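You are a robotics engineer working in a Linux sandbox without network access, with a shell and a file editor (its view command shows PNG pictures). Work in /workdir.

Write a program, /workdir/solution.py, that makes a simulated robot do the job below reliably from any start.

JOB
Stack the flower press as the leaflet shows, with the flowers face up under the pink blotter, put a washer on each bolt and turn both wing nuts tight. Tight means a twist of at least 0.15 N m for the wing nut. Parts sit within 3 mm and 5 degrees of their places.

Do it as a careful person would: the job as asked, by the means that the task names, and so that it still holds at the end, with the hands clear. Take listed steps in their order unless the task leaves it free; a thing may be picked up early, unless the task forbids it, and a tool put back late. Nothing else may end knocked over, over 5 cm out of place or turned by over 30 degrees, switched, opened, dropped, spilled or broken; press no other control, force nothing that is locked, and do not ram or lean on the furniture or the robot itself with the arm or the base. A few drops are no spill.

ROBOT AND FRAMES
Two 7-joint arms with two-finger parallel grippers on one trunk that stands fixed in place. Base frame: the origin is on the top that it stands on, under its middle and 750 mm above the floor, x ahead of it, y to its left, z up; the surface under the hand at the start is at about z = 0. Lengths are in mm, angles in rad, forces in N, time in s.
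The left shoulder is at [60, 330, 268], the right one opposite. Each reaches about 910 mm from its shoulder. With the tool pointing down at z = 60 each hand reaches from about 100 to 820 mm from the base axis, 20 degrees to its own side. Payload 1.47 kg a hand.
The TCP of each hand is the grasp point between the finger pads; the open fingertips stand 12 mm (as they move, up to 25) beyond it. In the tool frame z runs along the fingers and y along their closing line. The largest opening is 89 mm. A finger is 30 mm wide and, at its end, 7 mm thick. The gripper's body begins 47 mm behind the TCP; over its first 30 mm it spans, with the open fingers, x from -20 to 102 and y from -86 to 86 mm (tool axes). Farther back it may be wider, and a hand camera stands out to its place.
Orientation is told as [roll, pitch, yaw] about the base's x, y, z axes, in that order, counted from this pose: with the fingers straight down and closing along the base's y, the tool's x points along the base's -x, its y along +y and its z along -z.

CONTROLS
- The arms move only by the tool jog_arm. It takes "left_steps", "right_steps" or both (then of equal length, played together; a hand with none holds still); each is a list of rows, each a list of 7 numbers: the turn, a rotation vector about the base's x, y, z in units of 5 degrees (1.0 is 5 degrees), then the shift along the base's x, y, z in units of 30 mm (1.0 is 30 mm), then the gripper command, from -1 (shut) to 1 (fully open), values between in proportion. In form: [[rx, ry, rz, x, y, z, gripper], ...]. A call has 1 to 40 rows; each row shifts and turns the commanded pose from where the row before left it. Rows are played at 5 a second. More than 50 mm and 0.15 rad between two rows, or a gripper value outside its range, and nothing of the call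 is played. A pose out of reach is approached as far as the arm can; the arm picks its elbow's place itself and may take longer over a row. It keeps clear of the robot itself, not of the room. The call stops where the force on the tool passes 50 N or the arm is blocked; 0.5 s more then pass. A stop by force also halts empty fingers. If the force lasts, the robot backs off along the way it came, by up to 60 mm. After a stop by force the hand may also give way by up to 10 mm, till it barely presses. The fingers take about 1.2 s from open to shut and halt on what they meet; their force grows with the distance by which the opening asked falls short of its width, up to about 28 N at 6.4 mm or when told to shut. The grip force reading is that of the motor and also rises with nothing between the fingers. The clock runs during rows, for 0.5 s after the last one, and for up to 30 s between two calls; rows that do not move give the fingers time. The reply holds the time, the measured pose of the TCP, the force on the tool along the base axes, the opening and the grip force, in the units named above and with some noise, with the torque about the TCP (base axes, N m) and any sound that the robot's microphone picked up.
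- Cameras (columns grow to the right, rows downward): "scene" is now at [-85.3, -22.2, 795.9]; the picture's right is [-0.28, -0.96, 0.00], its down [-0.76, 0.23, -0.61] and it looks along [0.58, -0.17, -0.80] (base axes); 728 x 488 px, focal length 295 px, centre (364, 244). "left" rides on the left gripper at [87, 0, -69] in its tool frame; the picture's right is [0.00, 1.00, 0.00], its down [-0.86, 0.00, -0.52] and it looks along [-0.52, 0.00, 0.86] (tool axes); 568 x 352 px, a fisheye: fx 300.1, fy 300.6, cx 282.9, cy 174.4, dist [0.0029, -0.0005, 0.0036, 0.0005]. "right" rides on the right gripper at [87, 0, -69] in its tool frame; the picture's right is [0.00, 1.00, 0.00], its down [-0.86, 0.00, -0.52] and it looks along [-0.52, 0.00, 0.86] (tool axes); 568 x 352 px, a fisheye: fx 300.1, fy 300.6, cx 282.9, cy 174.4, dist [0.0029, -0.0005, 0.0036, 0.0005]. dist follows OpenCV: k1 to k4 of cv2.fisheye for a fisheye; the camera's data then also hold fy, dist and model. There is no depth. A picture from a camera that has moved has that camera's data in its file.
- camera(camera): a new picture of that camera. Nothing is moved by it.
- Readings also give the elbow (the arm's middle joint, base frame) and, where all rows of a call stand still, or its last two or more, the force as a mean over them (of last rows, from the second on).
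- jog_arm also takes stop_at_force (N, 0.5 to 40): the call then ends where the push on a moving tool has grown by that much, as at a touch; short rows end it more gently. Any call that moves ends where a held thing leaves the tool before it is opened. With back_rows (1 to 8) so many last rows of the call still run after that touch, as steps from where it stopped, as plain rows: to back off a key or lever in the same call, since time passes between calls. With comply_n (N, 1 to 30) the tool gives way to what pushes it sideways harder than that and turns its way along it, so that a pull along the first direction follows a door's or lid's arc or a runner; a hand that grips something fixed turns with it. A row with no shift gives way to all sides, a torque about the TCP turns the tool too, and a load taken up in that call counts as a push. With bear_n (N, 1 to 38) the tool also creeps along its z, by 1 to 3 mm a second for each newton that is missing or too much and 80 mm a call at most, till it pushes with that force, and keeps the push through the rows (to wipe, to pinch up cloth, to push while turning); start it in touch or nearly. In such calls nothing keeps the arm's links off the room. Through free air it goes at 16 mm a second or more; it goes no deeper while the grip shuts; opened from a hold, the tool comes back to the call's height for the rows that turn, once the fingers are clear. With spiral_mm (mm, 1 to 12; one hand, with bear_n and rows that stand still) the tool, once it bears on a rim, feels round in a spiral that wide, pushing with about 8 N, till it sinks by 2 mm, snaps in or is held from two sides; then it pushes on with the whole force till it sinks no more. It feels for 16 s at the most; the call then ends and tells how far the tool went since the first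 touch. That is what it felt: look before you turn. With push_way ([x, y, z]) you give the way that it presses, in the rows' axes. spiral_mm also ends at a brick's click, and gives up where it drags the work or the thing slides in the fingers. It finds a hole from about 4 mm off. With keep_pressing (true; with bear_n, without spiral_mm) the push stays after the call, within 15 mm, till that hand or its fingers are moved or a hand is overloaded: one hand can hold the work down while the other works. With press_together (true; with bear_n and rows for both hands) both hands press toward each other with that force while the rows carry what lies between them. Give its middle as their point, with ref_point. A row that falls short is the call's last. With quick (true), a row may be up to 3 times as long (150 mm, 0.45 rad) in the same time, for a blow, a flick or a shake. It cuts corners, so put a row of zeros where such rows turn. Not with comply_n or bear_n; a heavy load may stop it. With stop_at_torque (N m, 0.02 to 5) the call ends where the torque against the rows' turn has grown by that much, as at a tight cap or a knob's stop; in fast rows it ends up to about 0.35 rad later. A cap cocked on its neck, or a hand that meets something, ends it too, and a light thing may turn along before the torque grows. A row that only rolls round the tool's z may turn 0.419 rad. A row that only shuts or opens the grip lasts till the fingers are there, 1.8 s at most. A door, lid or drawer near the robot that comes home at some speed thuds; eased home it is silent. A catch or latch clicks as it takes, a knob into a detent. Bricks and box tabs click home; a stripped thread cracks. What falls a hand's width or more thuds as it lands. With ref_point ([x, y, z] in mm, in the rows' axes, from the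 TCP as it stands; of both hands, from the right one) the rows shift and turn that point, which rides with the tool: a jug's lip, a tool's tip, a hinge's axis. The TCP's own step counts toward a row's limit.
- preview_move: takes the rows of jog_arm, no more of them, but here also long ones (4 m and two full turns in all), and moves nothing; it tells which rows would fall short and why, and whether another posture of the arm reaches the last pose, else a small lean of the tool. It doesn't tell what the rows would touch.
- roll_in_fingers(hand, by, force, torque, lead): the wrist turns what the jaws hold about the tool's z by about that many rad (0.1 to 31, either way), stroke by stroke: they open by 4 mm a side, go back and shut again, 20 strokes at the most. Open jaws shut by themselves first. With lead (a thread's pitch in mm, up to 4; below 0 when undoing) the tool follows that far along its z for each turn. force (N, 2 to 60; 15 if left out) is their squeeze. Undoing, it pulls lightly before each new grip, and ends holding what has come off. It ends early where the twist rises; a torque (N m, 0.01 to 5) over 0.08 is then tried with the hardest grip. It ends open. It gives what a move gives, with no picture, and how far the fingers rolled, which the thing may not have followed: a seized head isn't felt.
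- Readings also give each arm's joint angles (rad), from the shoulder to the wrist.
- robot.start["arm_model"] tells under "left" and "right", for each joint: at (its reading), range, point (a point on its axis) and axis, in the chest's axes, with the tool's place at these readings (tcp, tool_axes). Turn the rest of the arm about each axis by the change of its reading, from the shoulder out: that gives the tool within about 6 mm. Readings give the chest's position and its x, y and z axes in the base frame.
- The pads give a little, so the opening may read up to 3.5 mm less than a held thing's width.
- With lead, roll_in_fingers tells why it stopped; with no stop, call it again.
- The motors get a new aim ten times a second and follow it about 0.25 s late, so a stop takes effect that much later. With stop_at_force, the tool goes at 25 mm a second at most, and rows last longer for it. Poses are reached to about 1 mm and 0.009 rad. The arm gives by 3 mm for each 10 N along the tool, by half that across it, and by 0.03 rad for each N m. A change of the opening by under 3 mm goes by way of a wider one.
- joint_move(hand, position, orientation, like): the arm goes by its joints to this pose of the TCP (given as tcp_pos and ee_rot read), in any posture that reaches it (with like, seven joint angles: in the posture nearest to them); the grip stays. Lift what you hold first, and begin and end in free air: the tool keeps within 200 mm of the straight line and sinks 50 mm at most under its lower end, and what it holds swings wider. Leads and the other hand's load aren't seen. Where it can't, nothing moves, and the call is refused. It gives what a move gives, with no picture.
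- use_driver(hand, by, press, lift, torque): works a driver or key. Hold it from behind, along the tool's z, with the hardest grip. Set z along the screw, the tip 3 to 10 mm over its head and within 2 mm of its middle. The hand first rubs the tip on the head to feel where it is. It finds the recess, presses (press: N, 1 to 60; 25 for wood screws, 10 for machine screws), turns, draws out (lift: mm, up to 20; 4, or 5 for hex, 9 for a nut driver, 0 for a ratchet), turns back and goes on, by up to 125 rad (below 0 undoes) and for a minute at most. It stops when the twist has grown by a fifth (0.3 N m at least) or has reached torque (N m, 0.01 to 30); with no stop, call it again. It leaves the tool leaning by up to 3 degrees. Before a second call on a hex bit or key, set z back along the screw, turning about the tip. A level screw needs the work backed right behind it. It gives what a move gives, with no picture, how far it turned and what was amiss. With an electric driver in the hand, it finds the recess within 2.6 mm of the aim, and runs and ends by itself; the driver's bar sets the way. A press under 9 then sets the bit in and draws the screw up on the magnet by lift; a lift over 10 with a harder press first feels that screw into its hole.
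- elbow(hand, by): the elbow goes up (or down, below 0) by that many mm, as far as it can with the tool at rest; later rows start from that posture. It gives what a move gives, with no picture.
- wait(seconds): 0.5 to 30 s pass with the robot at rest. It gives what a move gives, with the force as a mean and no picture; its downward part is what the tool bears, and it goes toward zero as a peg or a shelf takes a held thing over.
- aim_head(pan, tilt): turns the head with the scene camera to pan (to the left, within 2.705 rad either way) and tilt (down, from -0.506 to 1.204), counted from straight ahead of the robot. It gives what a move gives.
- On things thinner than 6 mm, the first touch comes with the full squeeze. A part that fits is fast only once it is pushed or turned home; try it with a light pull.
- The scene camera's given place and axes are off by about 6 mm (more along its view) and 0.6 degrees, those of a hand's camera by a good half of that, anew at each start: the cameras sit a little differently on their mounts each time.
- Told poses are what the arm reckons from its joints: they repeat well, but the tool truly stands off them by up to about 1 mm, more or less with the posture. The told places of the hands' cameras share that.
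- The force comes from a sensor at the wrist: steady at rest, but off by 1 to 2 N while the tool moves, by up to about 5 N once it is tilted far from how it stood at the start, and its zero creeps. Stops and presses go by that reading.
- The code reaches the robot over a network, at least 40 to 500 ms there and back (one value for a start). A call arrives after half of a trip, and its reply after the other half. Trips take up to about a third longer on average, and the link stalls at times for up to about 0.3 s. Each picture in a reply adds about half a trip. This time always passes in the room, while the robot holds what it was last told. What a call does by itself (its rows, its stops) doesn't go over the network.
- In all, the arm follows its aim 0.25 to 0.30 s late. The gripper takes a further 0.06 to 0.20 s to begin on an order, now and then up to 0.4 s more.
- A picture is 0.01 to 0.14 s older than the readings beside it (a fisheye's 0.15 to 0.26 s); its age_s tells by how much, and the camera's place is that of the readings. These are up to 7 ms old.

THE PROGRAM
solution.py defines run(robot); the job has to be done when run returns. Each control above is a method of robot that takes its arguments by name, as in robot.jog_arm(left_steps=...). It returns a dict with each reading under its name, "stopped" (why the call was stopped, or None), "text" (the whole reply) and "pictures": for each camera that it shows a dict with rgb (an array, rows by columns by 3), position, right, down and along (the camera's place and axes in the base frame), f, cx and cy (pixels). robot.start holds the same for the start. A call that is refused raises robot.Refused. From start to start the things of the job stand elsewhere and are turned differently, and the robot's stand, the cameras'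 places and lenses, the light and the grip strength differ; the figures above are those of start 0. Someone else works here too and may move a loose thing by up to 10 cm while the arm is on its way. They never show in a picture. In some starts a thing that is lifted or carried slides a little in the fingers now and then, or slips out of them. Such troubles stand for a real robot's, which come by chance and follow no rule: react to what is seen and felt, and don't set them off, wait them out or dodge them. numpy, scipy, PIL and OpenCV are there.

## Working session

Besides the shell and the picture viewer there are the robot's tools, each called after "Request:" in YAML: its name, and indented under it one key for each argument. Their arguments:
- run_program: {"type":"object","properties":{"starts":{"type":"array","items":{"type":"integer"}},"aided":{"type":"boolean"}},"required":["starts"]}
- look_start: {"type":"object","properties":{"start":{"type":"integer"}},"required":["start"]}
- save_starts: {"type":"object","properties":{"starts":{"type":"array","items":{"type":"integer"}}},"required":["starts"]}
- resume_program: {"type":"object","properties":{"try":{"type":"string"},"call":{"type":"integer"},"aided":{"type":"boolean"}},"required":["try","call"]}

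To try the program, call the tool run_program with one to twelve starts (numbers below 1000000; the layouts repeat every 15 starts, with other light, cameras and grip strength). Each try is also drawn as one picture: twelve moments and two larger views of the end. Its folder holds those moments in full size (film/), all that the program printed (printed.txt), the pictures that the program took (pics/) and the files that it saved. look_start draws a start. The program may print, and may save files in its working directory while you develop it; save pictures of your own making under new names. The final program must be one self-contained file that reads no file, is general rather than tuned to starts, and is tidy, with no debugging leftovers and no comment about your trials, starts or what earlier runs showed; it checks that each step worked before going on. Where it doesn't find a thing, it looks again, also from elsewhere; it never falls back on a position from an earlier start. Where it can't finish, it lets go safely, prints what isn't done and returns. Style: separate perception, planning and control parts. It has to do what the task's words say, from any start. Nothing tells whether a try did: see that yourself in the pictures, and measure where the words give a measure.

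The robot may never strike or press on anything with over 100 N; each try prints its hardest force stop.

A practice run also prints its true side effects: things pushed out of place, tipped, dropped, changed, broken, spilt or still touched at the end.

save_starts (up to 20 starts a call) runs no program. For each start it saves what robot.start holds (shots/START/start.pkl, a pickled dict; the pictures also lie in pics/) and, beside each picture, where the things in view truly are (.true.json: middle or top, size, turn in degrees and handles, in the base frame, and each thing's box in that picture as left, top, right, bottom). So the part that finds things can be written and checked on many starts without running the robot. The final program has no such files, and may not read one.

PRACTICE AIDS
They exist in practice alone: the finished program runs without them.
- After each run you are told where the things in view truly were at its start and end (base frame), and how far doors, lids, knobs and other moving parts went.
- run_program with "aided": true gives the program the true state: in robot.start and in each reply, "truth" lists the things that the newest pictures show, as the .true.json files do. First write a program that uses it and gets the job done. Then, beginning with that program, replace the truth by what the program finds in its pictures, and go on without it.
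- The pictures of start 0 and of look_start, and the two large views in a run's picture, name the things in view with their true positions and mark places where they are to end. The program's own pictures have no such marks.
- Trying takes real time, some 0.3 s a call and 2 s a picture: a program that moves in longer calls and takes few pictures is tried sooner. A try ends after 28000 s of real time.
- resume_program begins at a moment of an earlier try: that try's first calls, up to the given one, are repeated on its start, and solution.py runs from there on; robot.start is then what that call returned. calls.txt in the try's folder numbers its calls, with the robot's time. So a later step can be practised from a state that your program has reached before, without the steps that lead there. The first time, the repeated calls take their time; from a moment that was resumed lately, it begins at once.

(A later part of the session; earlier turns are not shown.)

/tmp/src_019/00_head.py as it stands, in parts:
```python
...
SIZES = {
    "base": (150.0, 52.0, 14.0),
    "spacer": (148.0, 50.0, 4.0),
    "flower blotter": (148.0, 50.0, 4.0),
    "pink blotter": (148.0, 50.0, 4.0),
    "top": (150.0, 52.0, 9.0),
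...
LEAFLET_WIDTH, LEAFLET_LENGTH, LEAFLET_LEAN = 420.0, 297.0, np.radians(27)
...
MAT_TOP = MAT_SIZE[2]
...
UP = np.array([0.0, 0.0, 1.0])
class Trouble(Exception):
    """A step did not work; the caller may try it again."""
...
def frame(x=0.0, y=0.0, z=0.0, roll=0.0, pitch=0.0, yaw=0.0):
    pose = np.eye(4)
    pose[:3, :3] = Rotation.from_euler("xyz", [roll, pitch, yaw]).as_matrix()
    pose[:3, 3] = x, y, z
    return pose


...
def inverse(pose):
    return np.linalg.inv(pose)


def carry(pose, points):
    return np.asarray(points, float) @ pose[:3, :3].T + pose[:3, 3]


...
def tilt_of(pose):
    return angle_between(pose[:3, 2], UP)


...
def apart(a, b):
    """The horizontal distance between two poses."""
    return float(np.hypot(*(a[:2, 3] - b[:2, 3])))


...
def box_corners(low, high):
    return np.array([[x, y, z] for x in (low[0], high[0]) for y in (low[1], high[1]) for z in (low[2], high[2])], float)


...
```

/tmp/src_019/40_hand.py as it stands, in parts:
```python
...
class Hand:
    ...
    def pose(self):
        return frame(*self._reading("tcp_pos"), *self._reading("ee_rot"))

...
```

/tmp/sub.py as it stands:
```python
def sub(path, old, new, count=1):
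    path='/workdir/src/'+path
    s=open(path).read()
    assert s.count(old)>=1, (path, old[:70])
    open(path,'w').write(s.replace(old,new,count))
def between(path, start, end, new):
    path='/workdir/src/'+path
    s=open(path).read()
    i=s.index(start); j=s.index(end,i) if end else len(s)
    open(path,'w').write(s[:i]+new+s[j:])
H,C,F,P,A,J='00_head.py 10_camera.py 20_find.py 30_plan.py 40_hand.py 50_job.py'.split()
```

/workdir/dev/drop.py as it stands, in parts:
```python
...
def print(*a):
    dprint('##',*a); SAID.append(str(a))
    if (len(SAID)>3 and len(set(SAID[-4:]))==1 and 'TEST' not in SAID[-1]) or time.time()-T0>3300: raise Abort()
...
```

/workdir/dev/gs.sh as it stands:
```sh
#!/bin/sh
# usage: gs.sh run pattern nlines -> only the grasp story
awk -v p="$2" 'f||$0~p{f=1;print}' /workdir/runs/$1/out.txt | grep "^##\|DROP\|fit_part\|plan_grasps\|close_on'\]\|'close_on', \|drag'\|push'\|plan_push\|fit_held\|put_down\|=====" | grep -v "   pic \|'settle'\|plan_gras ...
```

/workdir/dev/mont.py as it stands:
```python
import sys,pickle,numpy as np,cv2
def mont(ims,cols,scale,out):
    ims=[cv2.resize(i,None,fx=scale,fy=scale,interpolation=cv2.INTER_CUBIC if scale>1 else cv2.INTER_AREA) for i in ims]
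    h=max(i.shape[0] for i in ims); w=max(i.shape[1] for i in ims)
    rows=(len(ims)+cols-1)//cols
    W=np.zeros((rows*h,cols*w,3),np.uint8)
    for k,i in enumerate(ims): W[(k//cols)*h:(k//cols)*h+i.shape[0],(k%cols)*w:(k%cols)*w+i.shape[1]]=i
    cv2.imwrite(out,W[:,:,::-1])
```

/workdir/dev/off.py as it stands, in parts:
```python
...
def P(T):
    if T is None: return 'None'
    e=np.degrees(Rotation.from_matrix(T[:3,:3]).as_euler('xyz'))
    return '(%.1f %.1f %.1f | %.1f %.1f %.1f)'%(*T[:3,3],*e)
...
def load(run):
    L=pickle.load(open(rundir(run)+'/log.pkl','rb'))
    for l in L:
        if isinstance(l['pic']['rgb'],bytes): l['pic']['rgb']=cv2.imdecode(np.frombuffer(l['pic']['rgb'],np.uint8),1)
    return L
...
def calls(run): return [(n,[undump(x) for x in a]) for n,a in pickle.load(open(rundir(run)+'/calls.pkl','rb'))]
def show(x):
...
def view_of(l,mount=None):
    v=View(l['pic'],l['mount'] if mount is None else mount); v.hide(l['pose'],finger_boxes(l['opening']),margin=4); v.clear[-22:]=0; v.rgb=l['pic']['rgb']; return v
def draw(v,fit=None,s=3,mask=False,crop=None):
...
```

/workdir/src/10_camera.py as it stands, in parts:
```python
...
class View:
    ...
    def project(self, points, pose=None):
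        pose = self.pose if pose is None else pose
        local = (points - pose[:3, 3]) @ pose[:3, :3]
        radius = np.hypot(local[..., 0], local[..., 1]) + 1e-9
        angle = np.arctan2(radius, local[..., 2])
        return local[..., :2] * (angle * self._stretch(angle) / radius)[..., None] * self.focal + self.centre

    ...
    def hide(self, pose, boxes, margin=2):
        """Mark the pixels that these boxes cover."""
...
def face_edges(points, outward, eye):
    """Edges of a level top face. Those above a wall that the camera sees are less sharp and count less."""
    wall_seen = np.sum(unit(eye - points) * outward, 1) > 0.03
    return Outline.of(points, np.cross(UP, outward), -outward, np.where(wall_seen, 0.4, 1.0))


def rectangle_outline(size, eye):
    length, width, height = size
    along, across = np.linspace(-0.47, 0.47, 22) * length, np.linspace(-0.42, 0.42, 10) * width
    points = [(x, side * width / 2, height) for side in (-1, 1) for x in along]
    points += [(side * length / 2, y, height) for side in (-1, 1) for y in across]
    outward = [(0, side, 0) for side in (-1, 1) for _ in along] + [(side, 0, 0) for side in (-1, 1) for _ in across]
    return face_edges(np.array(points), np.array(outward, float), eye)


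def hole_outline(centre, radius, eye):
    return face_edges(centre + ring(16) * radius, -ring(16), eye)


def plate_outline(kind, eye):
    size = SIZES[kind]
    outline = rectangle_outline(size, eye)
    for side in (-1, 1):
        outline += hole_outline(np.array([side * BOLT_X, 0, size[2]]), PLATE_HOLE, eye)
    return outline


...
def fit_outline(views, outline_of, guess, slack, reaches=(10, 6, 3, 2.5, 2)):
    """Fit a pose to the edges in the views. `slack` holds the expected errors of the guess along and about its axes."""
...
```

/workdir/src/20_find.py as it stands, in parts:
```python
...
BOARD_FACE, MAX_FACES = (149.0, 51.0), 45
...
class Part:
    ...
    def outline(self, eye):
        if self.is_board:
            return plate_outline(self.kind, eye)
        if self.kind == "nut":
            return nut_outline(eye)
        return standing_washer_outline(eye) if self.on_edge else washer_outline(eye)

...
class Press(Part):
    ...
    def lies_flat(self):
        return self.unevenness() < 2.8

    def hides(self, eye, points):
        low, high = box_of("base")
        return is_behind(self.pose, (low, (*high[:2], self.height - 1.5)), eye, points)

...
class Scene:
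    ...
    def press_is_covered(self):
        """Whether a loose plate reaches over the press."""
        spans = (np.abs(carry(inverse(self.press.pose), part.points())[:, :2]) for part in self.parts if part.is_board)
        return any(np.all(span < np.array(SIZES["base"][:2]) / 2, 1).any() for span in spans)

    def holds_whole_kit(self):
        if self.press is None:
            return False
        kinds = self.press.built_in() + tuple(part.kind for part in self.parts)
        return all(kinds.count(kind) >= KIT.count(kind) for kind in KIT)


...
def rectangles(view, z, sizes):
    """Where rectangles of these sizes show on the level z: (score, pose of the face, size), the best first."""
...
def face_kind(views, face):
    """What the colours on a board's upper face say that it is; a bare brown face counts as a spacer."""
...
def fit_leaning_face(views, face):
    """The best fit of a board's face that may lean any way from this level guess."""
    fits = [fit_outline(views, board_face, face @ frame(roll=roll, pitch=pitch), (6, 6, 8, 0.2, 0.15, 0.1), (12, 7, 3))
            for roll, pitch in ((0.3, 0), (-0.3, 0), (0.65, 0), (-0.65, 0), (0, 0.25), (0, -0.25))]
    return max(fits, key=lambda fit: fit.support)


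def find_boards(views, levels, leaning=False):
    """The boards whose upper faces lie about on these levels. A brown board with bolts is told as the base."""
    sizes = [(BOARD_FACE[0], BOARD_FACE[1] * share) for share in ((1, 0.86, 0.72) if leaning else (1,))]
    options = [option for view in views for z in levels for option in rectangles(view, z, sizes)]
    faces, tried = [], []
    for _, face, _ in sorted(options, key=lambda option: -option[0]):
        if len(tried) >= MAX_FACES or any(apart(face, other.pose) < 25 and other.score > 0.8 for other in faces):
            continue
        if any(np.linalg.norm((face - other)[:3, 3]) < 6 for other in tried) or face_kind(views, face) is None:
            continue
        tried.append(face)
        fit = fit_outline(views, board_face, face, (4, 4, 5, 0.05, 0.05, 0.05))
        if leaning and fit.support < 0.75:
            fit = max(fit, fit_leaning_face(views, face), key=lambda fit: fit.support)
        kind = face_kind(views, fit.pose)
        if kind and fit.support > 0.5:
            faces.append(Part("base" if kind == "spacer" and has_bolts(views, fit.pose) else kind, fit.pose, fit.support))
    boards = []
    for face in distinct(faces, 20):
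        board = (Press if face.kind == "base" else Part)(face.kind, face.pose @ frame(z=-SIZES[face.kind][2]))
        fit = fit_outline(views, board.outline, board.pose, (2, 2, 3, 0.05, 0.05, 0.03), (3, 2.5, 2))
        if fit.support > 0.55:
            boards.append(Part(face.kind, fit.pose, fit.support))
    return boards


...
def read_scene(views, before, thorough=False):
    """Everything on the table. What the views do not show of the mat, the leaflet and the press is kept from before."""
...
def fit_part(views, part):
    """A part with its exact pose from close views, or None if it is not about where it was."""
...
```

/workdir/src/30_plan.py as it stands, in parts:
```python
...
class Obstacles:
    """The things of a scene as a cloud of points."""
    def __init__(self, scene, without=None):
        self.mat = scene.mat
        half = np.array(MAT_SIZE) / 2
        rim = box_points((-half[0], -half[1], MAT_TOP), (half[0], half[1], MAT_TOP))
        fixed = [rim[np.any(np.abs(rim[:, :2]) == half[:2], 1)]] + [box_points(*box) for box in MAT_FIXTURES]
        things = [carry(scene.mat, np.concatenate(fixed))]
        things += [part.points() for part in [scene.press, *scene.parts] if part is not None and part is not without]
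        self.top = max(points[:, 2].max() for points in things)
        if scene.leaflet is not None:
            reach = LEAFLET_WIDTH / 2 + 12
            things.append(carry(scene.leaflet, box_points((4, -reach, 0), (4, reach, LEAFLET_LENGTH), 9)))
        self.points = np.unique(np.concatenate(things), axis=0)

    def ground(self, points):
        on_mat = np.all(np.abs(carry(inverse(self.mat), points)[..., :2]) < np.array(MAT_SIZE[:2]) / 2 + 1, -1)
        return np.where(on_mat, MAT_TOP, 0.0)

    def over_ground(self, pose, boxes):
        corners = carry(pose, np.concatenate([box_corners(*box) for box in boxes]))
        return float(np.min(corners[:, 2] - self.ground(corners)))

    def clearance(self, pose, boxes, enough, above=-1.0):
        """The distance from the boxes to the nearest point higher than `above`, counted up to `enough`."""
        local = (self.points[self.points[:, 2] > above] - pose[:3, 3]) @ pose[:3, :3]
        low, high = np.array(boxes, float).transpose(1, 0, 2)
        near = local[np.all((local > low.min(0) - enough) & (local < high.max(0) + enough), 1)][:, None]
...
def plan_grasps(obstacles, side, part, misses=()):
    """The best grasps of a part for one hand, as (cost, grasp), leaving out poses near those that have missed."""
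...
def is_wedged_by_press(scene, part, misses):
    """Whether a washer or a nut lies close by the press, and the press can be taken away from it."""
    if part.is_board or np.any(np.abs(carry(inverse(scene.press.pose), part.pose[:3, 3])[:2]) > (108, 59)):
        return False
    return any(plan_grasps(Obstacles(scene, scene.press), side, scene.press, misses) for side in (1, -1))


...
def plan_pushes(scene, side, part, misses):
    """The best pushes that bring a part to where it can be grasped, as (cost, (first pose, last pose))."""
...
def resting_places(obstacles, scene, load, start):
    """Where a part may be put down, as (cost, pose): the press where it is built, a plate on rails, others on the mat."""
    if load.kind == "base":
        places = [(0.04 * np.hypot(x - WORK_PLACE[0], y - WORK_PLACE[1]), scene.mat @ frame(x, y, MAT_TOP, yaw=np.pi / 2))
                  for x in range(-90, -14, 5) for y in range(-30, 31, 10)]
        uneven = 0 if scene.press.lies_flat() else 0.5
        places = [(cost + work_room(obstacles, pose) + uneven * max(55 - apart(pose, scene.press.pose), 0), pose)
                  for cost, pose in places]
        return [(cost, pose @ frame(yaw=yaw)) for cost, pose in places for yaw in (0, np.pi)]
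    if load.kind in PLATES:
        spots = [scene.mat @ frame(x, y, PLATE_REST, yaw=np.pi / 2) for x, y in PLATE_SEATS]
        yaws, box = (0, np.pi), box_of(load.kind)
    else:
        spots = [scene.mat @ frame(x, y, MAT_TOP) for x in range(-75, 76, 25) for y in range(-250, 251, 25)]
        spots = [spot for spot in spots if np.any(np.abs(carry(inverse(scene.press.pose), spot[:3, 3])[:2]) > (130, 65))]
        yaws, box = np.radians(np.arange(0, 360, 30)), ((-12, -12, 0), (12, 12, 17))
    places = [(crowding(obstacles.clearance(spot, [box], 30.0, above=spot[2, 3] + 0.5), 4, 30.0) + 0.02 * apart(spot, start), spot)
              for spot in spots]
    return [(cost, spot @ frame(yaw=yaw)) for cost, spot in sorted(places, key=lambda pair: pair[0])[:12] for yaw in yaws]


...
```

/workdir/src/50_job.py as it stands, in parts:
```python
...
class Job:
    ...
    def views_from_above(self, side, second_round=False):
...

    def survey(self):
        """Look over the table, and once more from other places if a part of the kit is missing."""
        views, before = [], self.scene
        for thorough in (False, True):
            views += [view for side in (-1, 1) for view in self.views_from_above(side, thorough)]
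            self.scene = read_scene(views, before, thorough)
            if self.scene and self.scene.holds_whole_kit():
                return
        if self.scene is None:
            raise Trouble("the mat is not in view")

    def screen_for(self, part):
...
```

View /tmp/a.png

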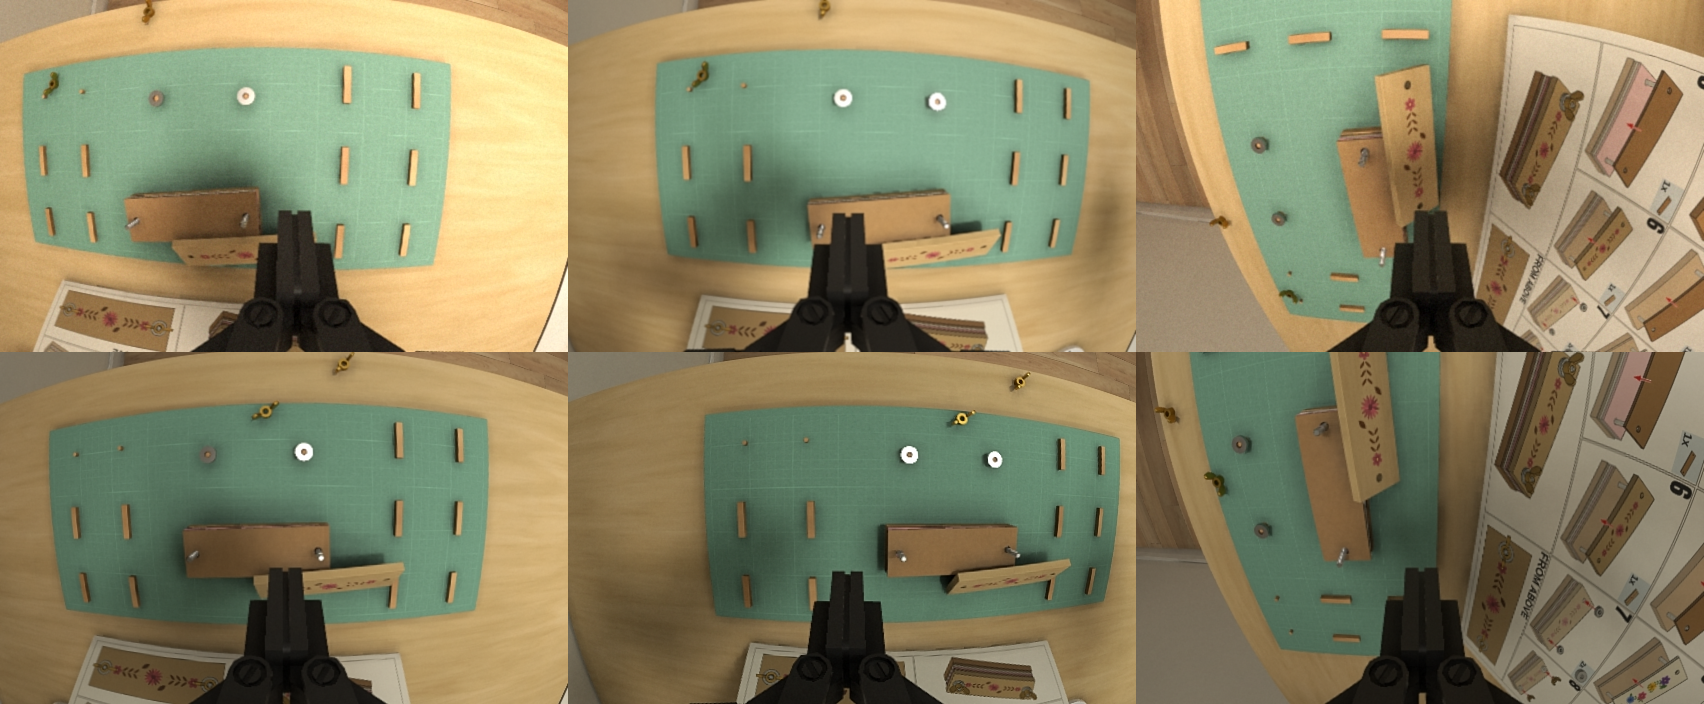

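```bash
cd /workdir; cat > /tmp/r2.py <<'E'
exec(open('/workdir/dev/off.py').read())
ims=[]
for run,idx,p in (('020_start75',range(90,98),(357,-24,29)),('020_start80',range(102,110),(386,-115,31))):
    L=load(run); V=[view_of(L[i]) for i in idx]
    sc=[a[1] for n,a in calls(run) if n=='read_scene' and a[0][0]==idx[0]][0]
    for view in V: view.hide(sc.leaflet, [((0, -LEAFLET_WIDTH / 2, z), (0, LEAFLET_WIDTH / 2, z + 50)) for z in range(0, 250, 50)])
    best=max((fit_outline(V,board_face,frame(*p,yaw=np.radians(95))@frame(roll=r)@frame(z=4.5),(6, 6, 8, 0.2, 0.15, 0.1), (12, 7, 3,2)) for r in (-0.6,-0.9)),key=lambda f:f.support)
    print(run,'true',P(best.pose),best.support,face_kind(V,best.pose))
    ims+=[draw(V[k],best,s=2) for k in (1,3,5,7)]
    sizes = [(BOARD_FACE[0], BOARD_FACE[1] * share) for share in (1, 0.86, 0.72)]
    opts=sorted([(*o,k) for k,v in enumerate(V) for z in (14.,30.,46.,62.) for o in rectangles(v,z,sizes)],key=lambda o:-o[0])
    n=0
    for r,(s,f,size,k) in enumerate(opts):
        if apart(f,best.pose)<22 and n<8:
            n+=1; ft=fit_leaning_face(V,f); print('  ',r,len(opts),'%.2f'%s,P(f),size,k,face_kind(V,f),P(ft.pose),'%.2f'%ft.support)
mont(ims,4,0.4,'/tmp/a.png')
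E
python /tmp/r2.py
```

```text
020_start75 true (356.9 -24.5 30.1 | -31.8 0.9 95.6) 0.6604068857589984 top
   34 501 0.85 (357.1 -20.6 14.0 | 0.0 0.0 96.0) (149.0, 51.0) 5 spacer (356.9 -24.5 30.3 | -31.9 0.8 95.5) 0.65
   36 501 0.84 (356.2 -26.8 46.0 | 0.0 0.0 96.0) (149.0, 43.86) 5 spacer (357.0 -24.5 30.5 | -32.0 0.7 95.5) 0.65
   37 501 0.84 (359.6 -23.7 30.0 | 0.0 0.0 96.0) (149.0, 43.86) 5 top (357.0 -24.6 30.4 | -31.9 0.7 95.5) 0.65
   39 501 0.84 (361.1 -24.6 14.0 | 0.0 0.0 96.0) (149.0, 43.86) 5 spacer (357.0 -24.6 30.3 | -31.9 0.7 95.5) 0.65
   44 501 0.82 (350.5 -44.6 14.0 | 0.0 0.0 96.0) (149.0, 51.0) 4 spacer (358.4 -43.6 28.9 | -31.9 1.0 95.5) 0.56
   45 501 0.82 (354.7 -33.9 62.0 | 0.0 0.0 96.0) (149.0, 43.86) 5 spacer (357.5 -25.0 58.2 | 32.1 -0.7 95.3) 0.53
   48 501 0.82 (356.7 -33.9 62.0 | 0.0 0.0 96.0) (149.0, 36.72) 5 spacer (357.5 -25.0 58.2 | 32.1 -0.7 95.3) 0.53
   49 501 0.81 (357.6 -25.7 30.0 | 0.0 0.0 96.0) (149.0, 51.0) 5 top (357.0 -24.6 30.4 | -31.9 0.8 95.5) 0.65
020_start80 true (385.8 -111.3 31.4 | -42.1 -0.2 93.9) 0.7516181229773462 top
   29 615 0.87 (376.0 -109.2 46.0 | 0.0 0.0 90.0) (149.0, 51.0) 3 None (385.9 -111.6 32.0 | -42.3 -0.0 93.9) 0.74
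   56 615 0.84 (367.8 -116.9 30.0 | 0.0 0.0 90.0) (149.0, 51.0) 3 None (372.1 -117.6 27.1 | -69.2 -1.1 93.1) 0.56
   74 615 0.81 (388.9 -103.7 14.0 | 0.0 0.0 99.0) (149.0, 43.86) 5 spacer (385.7 -111.3 31.2 | -42.2 -0.6 93.7) 0.71
   96 615 0.79 (382.8 -125.5 62.0 | 0.0 0.0 90.0) (149.0, 51.0) 0 None (384.1 -128.8 62.8 | 30.7 0.7 93.9) 0.55
   104 615 0.79 (368.8 -121.5 62.0 | 0.0 0.0 90.0) (149.0, 36.72) 0 None (364.9 -120.5 50.4 | -23.8 -18.2 80.4) 0.43
   108 615 0.79 (387.5 -110.8 30.0 | 0.0 0.0 99.0) (149.0, 43.86) 5 spacer (385.9 -111.8 31.6 | -42.2 -0.3 93.9) 0.73
   111 615 0.78 (385.5 -112.8 30.0 | 0.0 0.0 96.0) (149.0, 36.72) 5 spacer (385.9 -111.5 31.7 | -42.2 -0.0 93.9) 0.73
   114 615 0.78 (384.0 -119.9 46.0 | 0.0 0.0 99.0) (149.0, 36.72) 5 None (385.9 -111.9 31.8 | -42.2 -0.3 93.9) 0.72
```

```bash
cd /workdir; cat > /tmp/r3.py <<'E'
exec(open('/workdir/dev/off.py').read())
import time
_d=distinct
def distinct(parts,sp):
    if sp==20: print('faces',*['\n    '+show(p) for p in parts])
    return _d(parts,sp)
ims=[]
for run,idx,p in (('020_start75',range(90,98),frame(356.9,-24.5,30.1,*np.radians([-31.8,.9,95.6]))),('020_start80',range(102,110),frame(385.8,-111.3,31.4,*np.radians([-42.1,-.2,93.9])))):
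    L=load(run); V=[view_of(L[i]) for i in idx]
    sc=[a[1] for n,a in calls(run) if n=='read_scene' and a[0][0]==idx[0]][0]
    for view in V: view.hide(sc.leaflet, [((0, -LEAFLET_WIDTH / 2, z), (0, LEAFLET_WIDTH / 2, z + 50)) for z in range(0, 250, 50)])
    t=time.time(); print(show(find_boards(V,(14.,30.,46.,62.),True)),time.time()-t)
    b=Part('top',p@frame(z=-9)); f=fit_outline(V,b.outline,b.pose,(2, 2, 3, 0.05, 0.05, 0.03), (3, 2.5, 2)); print(P(f.pose),f.support)
    ims+=[draw(V[k],f,s=3,crop=(*V[k].project(p[:3,3]),90)) for k in (1,3,5)]
mont(ims,3,1,'/tmp/a.png')
E
python /tmp/r3.py
```

```text
faces 
    base (393.6 35.0 36.4 | -5.3 -0.9 94.8) s0.54 
    base (393.6 35.1 36.4 | -5.1 -0.8 94.8) s0.53 
    base (393.6 35.1 36.2 | -5.6 -0.9 94.8) s0.52 
    spacer (400.2 23.1 45.3 | 0.2 -1.0 95.4) s0.51 
    base (393.7 35.0 36.2 | -5.7 -0.9 94.8) s0.52 
    base (393.6 35.1 36.4 | -5.3 -0.9 94.8) s0.54 
    base (393.6 35.0 36.4 | -5.4 -0.9 94.8) s0.54 
    base (393.6 34.9 35.8 | -6.8 -0.8 94.9) s0.52 
    base (393.7 35.0 36.3 | -5.3 -0.9 94.8) s0.53 
    spacer (624.3 15.2 18.3 | 43.0 0.2 89.9) s0.63 
    top (624.4 23.5 18.3 | 43.2 0.0 89.9) s0.62 
    base (394.4 34.7 34.1 | -4.8 -2.4 95.4) s0.55 
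    base (393.6 34.8 35.6 | -7.3 -0.8 95.0) s0.53 
    top (356.9 -24.5 30.3 | -31.9 0.8 95.5) s0.65 
    base (393.6 35.0 36.3 | -5.4 -0.9 94.8) s0.53 
    top (357.0 -24.5 30.5 | -32.0 0.7 95.5) s0.65 
    top (357.0 -24.6 30.4 | -31.9 0.7 95.5) s0.65 
    base (394.5 34.7 33.9 | -4.3 -2.5 95.5) s0.56 
    top (624.6 31.2 18.2 | 43.2 0.1 89.9) s0.58 
    spacer (350.0 -56.9 12.9 | -9.6 1.2 89.4) s0.50 
    top (358.4 -43.6 28.9 | -31.9 1.0 95.5) s0.56 
    spacer (357.5 -25.0 58.2 | 32.1 -0.7 95.3) s0.53 
    spacer (370.4 -19.1 68.0 | 72.3 0.7 95.9) s0.56 
    top (624.3 44.4 18.6 | 43.1 0.0 89.8) s0.58 
    top (356.9 -24.6 30.3 | -31.9 0.8 95.5) s0.66 
    top (358.4 -43.8 28.9 | -31.9 1.0 95.5) s0.56 
    top (624.5 23.6 18.3 | 43.2 -0.1 90.0) s0.63 
    top (356.9 -24.3 30.3 | -31.8 0.4 95.5) s0.65 
    top (624.5 33.2 18.3 | 43.2 0.1 89.8) s0.58 
    base (625.1 160.4 17.9 | 43.2 -0.2 90.0) s0.54 
    top (357.0 -24.5 30.7 | -32.0 0.5 95.5) s0.64
[] 63.28322505950928
(361.9 -23.7 23.0 | -32.8 0.8 95.4) 0.508355795148248
faces 
    base (421.0 -40.8 34.8 | 2.1 -2.7 92.4) s0.59 
    base (421.0 -40.2 34.2 | 1.3 -3.1 92.6) s0.65 
    base (421.1 -40.2 34.0 | 1.5 -3.3 92.6) s0.67 
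    base (421.0 -40.2 34.2 | 1.1 -3.1 92.5) s0.66 
    base (421.0 -40.2 34.2 | 1.4 -3.1 92.6) s0.65 
    base (421.0 -40.2 34.2 | 1.4 -3.1 92.6) s0.66 
    base (421.1 -40.2 33.9 | 1.5 -3.3 92.6) s0.67 
    base (420.8 -40.2 34.6 | 1.3 -2.6 92.3) s0.66 
    base (421.1 -40.2 34.0 | 1.5 -3.3 92.6) s0.66 
    base (421.0 -40.1 34.0 | 1.0 -3.4 92.6) s0.64 
    base (421.1 -40.2 34.2 | 1.5 -3.2 92.6) s0.66 
    base (419.7 -39.6 37.1 | 0.0 0.2 91.1) s0.63 
    base (421.0 -40.2 34.2 | 1.3 -3.2 92.6) s0.66 
    base (421.0 -40.2 34.2 | 1.3 -3.1 92.5) s0.66 
    base (421.1 -40.2 34.2 | 1.5 -3.1 92.6) s0.66 
    base (421.7 -38.5 37.8 | 0.2 1.6 93.7) s0.56 
    spacer (625.8 -36.5 17.7 | 43.0 -1.0 90.9) s0.63 
    base (421.0 -39.5 34.7 | 2.2 -1.9 92.3) s0.63 
    spacer (626.0 -51.5 17.2 | 42.7 -1.4 91.1) s0.61 
    base (421.1 -40.1 34.3 | 1.8 -3.0 92.6) s0.66 
    base (421.0 -40.2 34.2 | 1.1 -3.2 92.6) s0.66 
    base (421.2 -40.2 33.8 | 1.4 -3.5 92.7) s0.66 
    spacer (626.2 -60.4 17.0 | 42.8 -1.4 91.1) s0.61 
    top (385.7 -111.3 31.2 | -42.2 -0.6 93.7) s0.71 
    base (421.2 -40.2 33.7 | 1.2 -3.6 92.7) s0.67 
    top (385.9 -111.8 31.6 | -42.2 -0.3 93.9) s0.73 
    base (421.2 -40.3 33.6 | 1.2 -3.7 92.8) s0.66 
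    base (421.0 -39.2 37.1 | 0.3 0.4 92.8) s0.58 
    spacer (624.6 68.2 19.3 | 43.0 -0.2 90.2) s0.59 
    spacer (626.3 -79.1 17.0 | 42.8 -0.7 90.6) s0.61 
    top (386.5 -120.4 31.7 | -42.2 0.6 94.0) s0.73
[] 58.306214809417725
(391.9 -110.8 25.0 | -42.9 0.2 93.9) 0.5569128262076622
```

View /tmp/a.png

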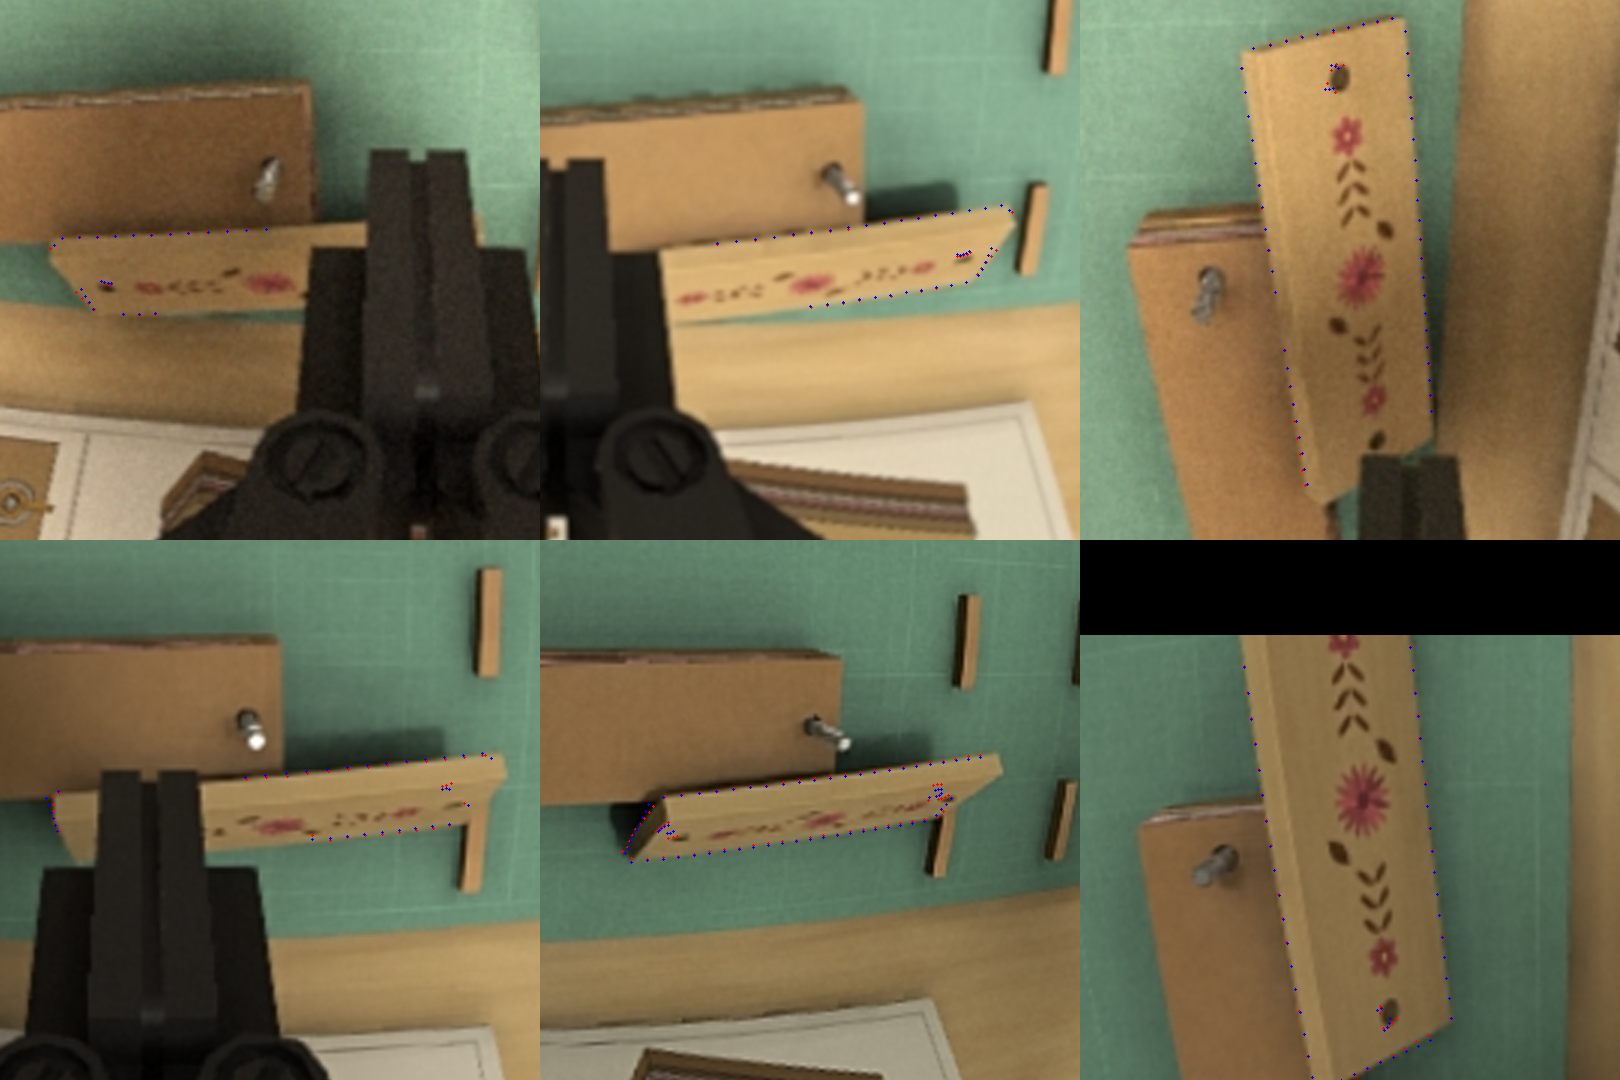

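```bash
cd /workdir; cat > /tmp/e.py <<'E'
exec(open('/tmp/sub.py').read())
between(C,'def rectangle_outline(size, eye):','def hole_outline','''def rectangle_outline(size, eye, up=UP):
    """The edges of a board's face. A wall that a tilt turns `up` is lit like the face and shows only its lower edge."""
    length, width, height = size
    along, across = np.linspace(-0.47, 0.47, 22) * length, np.linspace(-0.42, 0.42, 10) * width
    points = [(x, side * width / 2, height) for side in (-1, 1) for x in along]
    points += [(side * length / 2, y, height) for side in (-1, 1) for y in across]
    outward = [(0, side, 0) for side in (-1, 1) for _ in along] + [(side, 0, 0) for side in (-1, 1) for _ in across]
    edges = face_edges(np.array(points), np.array(outward, float), eye)
    lit = (edges.weights < 1) & (edges.plain @ up < -0.4)
    return replace(edges, points=edges.points - np.outer(lit, height * UP), weights=np.where(lit, 1, edges.weights))


''')
sub(C,'''def plate_outline(kind, eye):
    size = SIZES[kind]
    outline = rectangle_outline(size, eye)''','''def plate_outline(kind, eye, up):
    size = SIZES[kind]
    outline = rectangle_outline(size, eye, up)''')
sub(F,'return plate_outline(self.kind, eye)','return plate_outline(self.kind, eye, self.pose[2, :3])')
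sub(F,'''        if len(tried) >= MAX_FACES or any(apart(face, other.pose) < 25 and other.score > 0.8 for other in faces):
            continue
''','''        near = [other.score for other in faces if apart(face, other.pose) < 25]
        if len(tried) >= MAX_FACES or len(near) > 3 or max(near, default=0) > 0.8:
            continue
''')
sub(F,'''        fit = fit_outline(views, board.outline, board.pose, (2, 2, 3, 0.05, 0.05, 0.03), (3, 2.5, 2))
''','''        if tilt_of(face.pose) < 0.4:
            fit = fit_outline(views, board.outline, board.pose, (2, 2, 3, 0.05, 0.05, 0.03), (3, 2.5, 2))
        else:
            fit = fit_outline(views, board.outline, board.pose, (3, 4, 4, 0.15, 0.05, 0.03))
''')
E
python /tmp/e.py; sed -i "s/if sp==20: print.*/pass/; s/t=time.time(); print(show(find_boards(V,(14.,30.,46.,62.),True)),time.time()-t)/t=time.time(); B=find_boards(V,(14.,30.,46.,62.),True); print(show(B),time.time()-t)/; s/b=Part('top',p@frame(z=-9));/b=[x for x in B if x.kind=='top'][0];/" /tmp/r3.py; python /tmp/r3.py
```

```text
[top (359.9 -23.9 25.9 | -43.1 0.5 95.6) s0.87, top (362.5 -50.2 26.8 | -43.2 0.2 95.3) s0.55] 60.59440517425537
(359.9 -23.9 25.9 | -43.1 0.4 95.6) 0.8615992970123023
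[top (389.6 -114.2 28.8 | -53.3 -0.2 93.8) s0.91] 47.72447872161865
(389.6 -114.2 28.8 | -53.3 -0.2 93.8) 0.9099813432835822
```

```bash
cd /workdir; sh dev/gs.sh 020_start76 "the right washer" 60 150 | tail -32; sh dev/gs.sh 020_start85 "starting the right nut" 12 150;  grep -n "read_scene" -A4 runs/020_start85/out.txt | tail -9 | cut -c1-120
```

```text
===== the right washer t 591.5 real 1399
 > fit_part #87 washer (519.0 9.7 14.6 | -0.0 0.0 -0.1) s0.99
 > plan_grasps #88 [[4.30, grasp (0.0 0.0 20.1 | 0.0 0.0 180.0) w18 o31 g0 sq1
   . 613 l n9 (518.3 9.6 34.4 | -0.2 -0.2 179.8) w30.8/31.0 F[-0.2, 0.5, 0.6] [advance, close_on] {4.0}  
   . 615 l n2 (518.2 9.6 34.1 | -0.2 -0.2 179.8) w18.1/13.5 F[0.0, 0.5, 0.4] [set_opening, close_on]   
   . 616 l n4 (518.2 9.4 44.6 | -0.2 -0.2 179.7) w18.1/13.5 F[-0.3, 0.4, -0.1] [lift, close_on]   
 > fit_held #90 washer (517.5 9.6 50.0 | -0.0 0.0 -0.1) s1.00
  DROP washer (416.8 11.0 95.5 | -0.3 -0.2 151.4)
##  TEST the washer was let fall.
 > fit_part #95 washer (401.3 10.6 47.3 | -0.0 -0.0 0.0) s1.00
 > plan_grasps #96 [[13.94, grasp (0.0 0.0 26.1 | 0.0 0.0 135.0) w18 o31 g0 sq1
   . 668 l n8 (402.2 10.1 73.5 | -0.1 -0.1 134.9) w30.8/31.0 F[-0.5, 0.3, 0.6] [advance, close_on] {4.0}  
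   . 673 l n2 (402.0 9.8 75.0 | -0.1 0.1 134.8) w14.1/13.5 F[-1.1, 0.4, 4.6] [set_opening, close_on]   
##  the fingers missed the washer.
 > fit_part #102 washer (400.9 11.3 46.8 | 0.0 0.0 -0.0) s0.98
 > plan_grasps #103 [[16.75, grasp (0.0 0.0 26.1 | 0.0 0.0 165.0) w18 o31 g0 sq1
   . 725 l n8 (401.2 10.7 73.0 | -0.1 -0.4 165.1) w30.8/31.0 F[-0.4, 0.3, 0.6] [advance, close_on] {4.0}  
   . 726 l n2 (401.3 10.3 74.9 | 0.0 -0.3 165.0) w11.2/13.5 F[-1.7, 1.0, 4.8] [set_opening, close_on]   
##  the fingers missed the washer.
 > fit_part #109 washer (401.9 13.6 46.4 | 0.0 0.0 -0.0) s0.96
 > plan_grasps #110 [[18.61, grasp (-0.0 0.0 26.1 | 0.0 0.0 105.0) w18 o31 g0 sq1
   . 781 l n8 (401.6 13.5 73.2 | -0.2 -0.3 104.9) w30.8/31.0 F[-0.2, 0.5, 0.8] [advance, close_on] {4.0}  
   . 782 l n2 (402.6 12.6 75.0 | -0.3 -0.1 104.9) w11.2/13.5 F[-1.2, 1.0, 5.2] [set_opening, close_on]   
##  the fingers missed the washer.
 > fit_part #116 washer (402.4 13.6 47.3 | 0.0 -0.0 0.0) s0.97
 > plan_grasps #117 [[17.32, grasp (-0.0 0.0 26.1 | 0.0 0.0 -75.0) w18 o31 g0 sq1
   . 836 l n8 (402.4 14.7 72.8 | 0.1 -0.1 -74.9) w30.8/31.0 F[-0.2, 0.4, 0.4] [advance, close_on] {4.0}  
   . 838 l n2 (402.4 13.5 74.9 | 0.2 -0.4 -74.8) w13.7/13.5 F[-0.7, 0.8, 5.0] [set_opening, close_on]   
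##  the fingers missed the washer.
## [ABORT]
===== starting the right nut t 1451.2 real 2281
 > fit_part #223 None
##  the nut is not where it was seen.
 > fit_part #228 None
##  the nut is not where it was seen.
 > fit_part #234 None
##  the nut is not where it was seen.
 > fit_part #240 None
##  the nut is not where it was seen.
## [ABORT]
1173-   . 1628 r n6 (422.8 -329.3 183.8 | -0.2 21.9 -180.0) w0.0/0.0 F[-0.9, -0.2, -0.3] Tz0.00 J1 18 ey -386 ['views_fr
1174-   pic 277 right ['views_from_above', 'survey']
1175-   . 1632 r n16 (344.1 -61.9 212.1 | -0.2 0.3 89.7) w0.0/0.0 F[-1.0, -0.3, -0.3] Tz0.00 J1 19 ey -320 ['views_from_
--
1181: > read_scene #239 mat (468.6 84.0 -0.0 | 0.0 -0.0 2.5) leaf (266.8 22.0 0.0 | 0.0 -27.0 2.0)
1182-      PRESS (384.3 80.1 8.0 | -0.0 0.0 92.9) L5 w[-1, 1] n[1] s0.62
1183-      nut (393.2 135.0 53.9 | 44.2 34.9 -90.4) s0.47 cpu 74.2
1184-   . 1677 l n12 (372.2 175.6 111.8 | 0.0 0.1 179.9) w0.0/0.0 F[-0.6, -0.5, -0.7] Tz0.01 J1 33 ey 342 ['travel', 'cl
1185-   pic 281 left ['close_views', 'pick_up']
```

```bash
cd /workdir; sh dev/gs.sh 020_start85 "starting the left nut" 200 150 | grep "fit_part\|##\|DROP\|plan_" | head -24; echo; sh dev/gs.sh 020_start88 "the left washer" 200 130 | grep "fit_part\|##\|DROP\|plan_\|====" | head -40
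```

```text
 > fit_part #140 nut (380.6 141.5 7.4 | 0.0 0.0 -30.5) s0.88
 > plan_grasps #141 [[7.41, grasp (-0.0 -0.0 30.7 | 0.0 0.0 -90.0) w32 o45 g0 sq1
  DROP nut (445.8 125.0 103.6 | 0.1 -0.1 -80.4)
##  TEST the nut was let fall.
 > fit_part #151 nut (446.3 129.1 46.6 | -0.0 -0.0 -170.1) s0.85
 > plan_grasps #152 [[2.42, grasp (0.0 -0.0 27.7 | 0.0 0.0 -90.0) w32 o45 g0 sq1
  DROP nut (452.7 143.7 94.6 | -0.1 -0.1 -80.3)
##  TEST the nut was let fall.
 > fit_part #162 nut (451.8 123.2 48.7 | 104.1 -39.6 104.3) s0.59
 > plan_grasps #165 [[0.46, grasp (0.0 0.0 24.5 | -0.0 0.0 0.0) w52 o65 g0 sq1
 > fit_part #166 PRESS (454.7 82.9 8.3 | -0.0 -0.0 93.0) L5 w[-1, 1] n[] s0.78
 > plan_grasps #167 [[0.46, grasp (0.0 -0.0 24.5 | -0.0 0.0 0.0) w52 o65 g0 sq1
 > plan_put_downs #169 [[3.01, (383.6 80.2 32.6 | -0.1 -0.1 92.5)
##  the fingers had no room at the nut.
 > fit_part #177 nut (382.2 114.9 48.8 | 122.9 -39.6 105.4) s0.61
 > plan_grasps #180 [[0.38, grasp (0.0 0.0 24.5 | -0.0 0.0 -0.0) w52 o65 g0 sq1
 > fit_part #181 PRESS (385.0 78.2 8.5 | -0.0 0.0 93.0) L5 w[-1, 1] n[] s0.59
 > plan_grasps #182 [[0.37, grasp (-0.0 -0.0 24.5 | 0.0 0.0 -0.0) w52 o65 g0 sq1
 > plan_put_downs #184 [[6.84, (453.5 82.4 33.1 | -0.1 -0.4 92.5)
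##  the fingers had no room at the nut.
 > fit_part #192 nut (451.8 121.9 49.6 | 117.7 -39.5 98.8) s0.59
 > plan_grasps #195 [[0.47, grasp (-0.0 0.0 24.5 | -0.0 0.0 0.0) w52 o65 g0 sq1
 > fit_part #196 PRESS (454.6 82.8 8.1 | -0.0 -0.0 92.3) L5 w[-1, 1] n[] s0.78
 > plan_grasps #197 [[0.47, grasp (0.0 0.0 24.5 | 0.0 0.0 -0.0) w52 o65 g0 sq1

===== the left washer t 857.0 real 2197
 > fit_part #175 washer (519.4 59.6 15.4 | -0.0 0.0 -0.1) s0.97
 > plan_grasps #176 [[2.38, grasp (-0.0 0.0 20.1 | 0.0 0.0 180.0) w18 o31 g0 sq1
  DROP washer (459.1 67.3 96.1 | -0.1 0.0 167.3)
##  TEST the washer was let fall.
 > fit_part #183 washer (458.9 68.3 8.4 | -0.0 -0.0 -0.0) s0.99
 > plan_grasps #184 [[27.94, grasp (-3.3 1.9 28.4 | 0.0 -15.0 150.0) w18 o31 g1 sq0
 > plan_put_downs #187 [[3.51, (470.7 111.3 36.7 | 0.0 -15.1 149.7)
 > fit_part #188 washer (474.1 109.5 8.5 | -0.0 0.0 -0.0) s1.00
 > plan_grasps #189 [[6.25, grasp (0.0 0.0 25.3 | 0.0 0.0 150.0) w18 o31 g1 sq1
  DROP washer (406.8 97.0 98.2 | 0.0 -0.1 146.2)
##  TEST the washer was let fall.
 > fit_part #197 washer (396.2 98.9 8.5 | 0.0 -0.0 0.0) s1.00
 > plan_grasps #198 [[26.01, grasp (0.0 12.5 25.3 | 0.0 0.0 90.0) w18 o31 g1 sq0
 > plan_put_downs #201 [[3.59, (462.6 117.2 33.7 | 0.0 -0.1 149.9)
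##  the left hand was LEFT
## Letting go: the washer slipped out of the fingers.
 > fit_part #206 None
##  the washer is not where it was seen.
 > fit_part #211 washer (520.4 -40.4 15.1 | -0.0 0.0 -0.1) s0.99
 > plan_grasps #212 [[2.33, grasp (0.0 0.0 20.1 | 0.0 0.0 180.0) w18 o31 g0 sq1
  DROP washer (397.2 74.0 92.3 | -0.2 -0.0 -129.7)
##  TEST the washer was let fall.
 > fit_part #223 washer (419.5 125.1 8.3 | -0.0 0.0 -0.0) s1.00
 > plan_grasps #224 [[6.82, grasp (0.0 -0.0 25.5 | 0.0 0.0 105.0) w18 o31 g1 sq1
===== the right washer t 1365.4 real 3111
 > fit_part #238 washer (378.5 103.5 8.4 | -0.0 0.0 -0.0) s1.00
 > plan_grasps #239 [[19.44, grasp (-0.0 5.0 25.4 | 0.0 0.0 90.0) w18 o31 g1 sq1
  DROP washer (365.9 62.5 96.9 | 0.1 -0.1 103.6)
##  TEST the washer was let fall.
 > fit_part #247 washer (359.1 51.0 8.4 | -0.0 -0.0 0.0) s1.00
 > plan_grasps #248 [[39.37, grasp (-12.5 -0.0 25.4 | 0.0 0.0 180.0) w18 o31 g1 sq0
 > plan_put_downs #251 [[3.11, (462.7 16.3 33.7 | -0.1 -0.2 149.9)
 > fit_part #252 washer (475.0 9.3 8.3 | -0.0 -0.0 -30.2) s1.00
 > plan_grasps #253 [[6.43, grasp (0.0 0.0 25.5 | 0.0 0.0 180.0) w18 o31 g1 sq1
##  the washer slipped out of the fingers.
## [ABORT]
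```

```bash
cd /workdir; cat > /tmp/e.py <<'E'
exec(open('/tmp/sub.py').read())
sub(P,'''        self.mat = scene.mat
        half''','''        self.mat = scene.mat
        self.press = scene.press if scene.press is not without else None
        half''')
sub(P,'''    def over_ground(self, pose, boxes):
        corners = carry(pose, np.concatenate([box_corners(*box) for box in boxes]))
        return float(np.min(corners[:, 2] - self.ground(corners)))
''','''    def over_ground(self, pose, boxes):
        """How far the lowest corner of the boxes is above the table, the mat or the press."""
        corners = carry(pose, np.concatenate([box_corners(*box) for box in boxes]))
        floor = self.ground(corners)
        if self.press and self.press.lies_flat():
            floor = np.where(self.press.is_under(corners), MAT_TOP + self.press.height, floor)
        return float(np.min(corners[:, 2] - floor))
''')
sub(F,'''    def hides(self, eye, points):''','''    def is_under(self, points, margin=0.0):
        return np.all(np.abs(carry(inverse(self.pose), points)[..., :2]) < np.array(SIZES["base"][:2]) / 2 + margin, -1)

    def hides(self, eye, points):''')
between(F,'        spans = (np.abs(carry(inverse(self.press.pose)','    def holds_whole_kit','''        return any(self.press.is_under(part.points()).any() for part in self.parts if part.is_board)

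''')
between(P,'    if part.is_board or np.any(np.abs(carry(inverse(scene.press.pose), part.pose','    return any(plan_grasps(Obstacles(scene, scene.press)','''    middle = part.points().mean(0)
    if part.is_board or scene.press.is_under(middle) or not scene.press.is_under(middle, 33):
        return False
''')
sub(P,'''        spots = [spot for spot in spots if np.any(np.abs(carry(inverse(scene.press.pose), spot[:3, 3])[:2]) > (130, 65))]''','''        spots = [spot for spot in spots if not scene.press.is_under(spot[:3, 3], 45)]''')
between(J,'    def survey(self):','        if self.scene is None:\n            raise Trouble("the mat','''    def survey(self, whole_kit=True):
        """Look over the table, and once more from other places if something is missing."""
        views, before = [], self.scene
        for thorough in (False, True):
            views += [view for side in (-1, 1) for view in self.views_from_above(side, thorough)]
            self.scene = read_scene(views, before, thorough)
            if self.scene and (self.scene.holds_whole_kit() or not whole_kit):
                return
''')
sub(J,'''        if self.scene is None:
            self.survey()
        plates''','''        if self.scene is None:
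            self.survey(whole_kit=False)
        plates''')
E
python /tmp/e.py; grep -h "fit_part.*washer" runs/020_*/out.txt | awk '{r=$9<0?-$9:$9; p=$10<0?-$10:$10; if (r>8||p>8) print}' | cut -c1-100
cat > /tmp/r4.py <<'E'
exec(open('/workdir/dev/off.py').read())
import time
ims=[]
for run,i in (('020_start85',162),('020_start85',223),('020_start76',95)):
    L=load(run); C=calls(run); n,a=C[i]; j=max(k for k in range(i) if C[k][0]=='read_scene')
    sc=read_scene([view_of(L[k]) for k in C[j][1][0][:4]],C[j][1][1]); print(show(sc.press),show(sc.parts))
    V=[view_of(L[k]) for k in a[0]]; q=a[1]
    for v in V: v.screen=sc.press
    f=fit_part(V,q); print(show(q),show(f))
    ft=fit_outline(V,(f or q).outline,(f or q).pose,(1e-3,)*6,(2,))
    ims+=[draw(v,ft,s=4,crop=(*v.project(q.pose[:3,3]),50)) for v in V]
    if f is None: continue
    sc.parts=[p for p in sc.parts if apart(p.pose,f.pose)>15]+[f]
    g=sorted(sum([plan_grasps(Obstacles(sc,f),s,f) for s in (1,-1)],[]),key=lambda x:x[0])
    if g: print('      grasp %.0f'%g[0][0],show(g[0][1])); continue
    ps=sorted(sum([plan_pushes(sc,s,f,[]) for s in (1,-1)],[]),key=lambda x:x[0])
    print(is_wedged_by_press(sc,f,[]),len(ps))
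    for c,(f,l) in ps[:2]: print('      push %.0f'%c,P(inverse(sc.press.pose)@f),np.round((inverse(sc.press.pose)@l)[:2,3]-(inverse(sc.press.pose)@f)[:2,3]))
mont(ims,4,1,'/tmp/a.png')
E
python /tmp/r4.py
```

```text
 > fit_part #101 washer (420.8 28.2 15.4 | 85.4 -0.1 98.1) s0.66 cpu 1.4
 > fit_part #137 washer (468.2 -160.5 17.0 | 64.8 -2.8 174.6) s0.74 cpu 1.4
 > fit_part #145 washer (468.5 -163.1 14.3 | 86.2 0.3 167.7) s0.72 cpu 0.9
 > fit_part #153 washer (465.6 -163.8 16.4 | 89.6 0.0 174.1) s0.89 cpu 0.9
PRESS (454.5 82.9 8.0 | -0.0 -0.0 93.0) L5 w[-1, 1] n[] s0.95 [nut (307.8 44.0 -3.0 | 0.0 0.0 75.0) s0.72, nut (452.9 131.1 52.8 | 71.1 17.1 69.3) s0.62]
nut (452.9 131.1 52.8 | 71.1 17.1 69.3) s0.62 nut (451.8 123.2 48.7 | 104.1 -39.6 104.3) s0.59
False 12
      push 80 (36.7 18.6 63.6 | -0.0 -0.0 180.0) [ -0. -59.]
      push 81 (36.7 18.6 63.6 | 0.0 0.0 -0.0) [ -0. -59.]
PRESS (384.3 80.5 8.0 | -0.0 -0.0 93.1) L5 w[-1, 1] n[] s0.68 [nut (306.1 43.3 -3.0 | 0.0 0.0 75.0) s0.87, nut (386.0 131.1 59.1 | 126.0 0.0 60.0) s0.67]
nut (386.0 131.1 59.1 | 126.0 0.0 60.0) s0.67 None
PRESS (419.9 58.0 8.0 | 0.0 0.0 90.1) L5 w[1] n[] s0.91 [washer (401.5 9.7 45.6 | -3.2 -0.0 0.0) s0.87, nut (610.1 32.6 -2.0 | 0.0 0.0 135.0) s0.83, nut (303.3 226.3 8.3 | 20.0 30.6 125.5) s0.82]
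washer (401.5 9.7 45.6 | -3.2 -0.0 0.0) s0.87 washer (401.3 10.6 47.3 | -0.0 -0.0 0.0) s1.00
      grasp 14 grasp (0.0 0.0 26.1 | 0.0 0.0 135.0) w18 o31 g0 sq1
```

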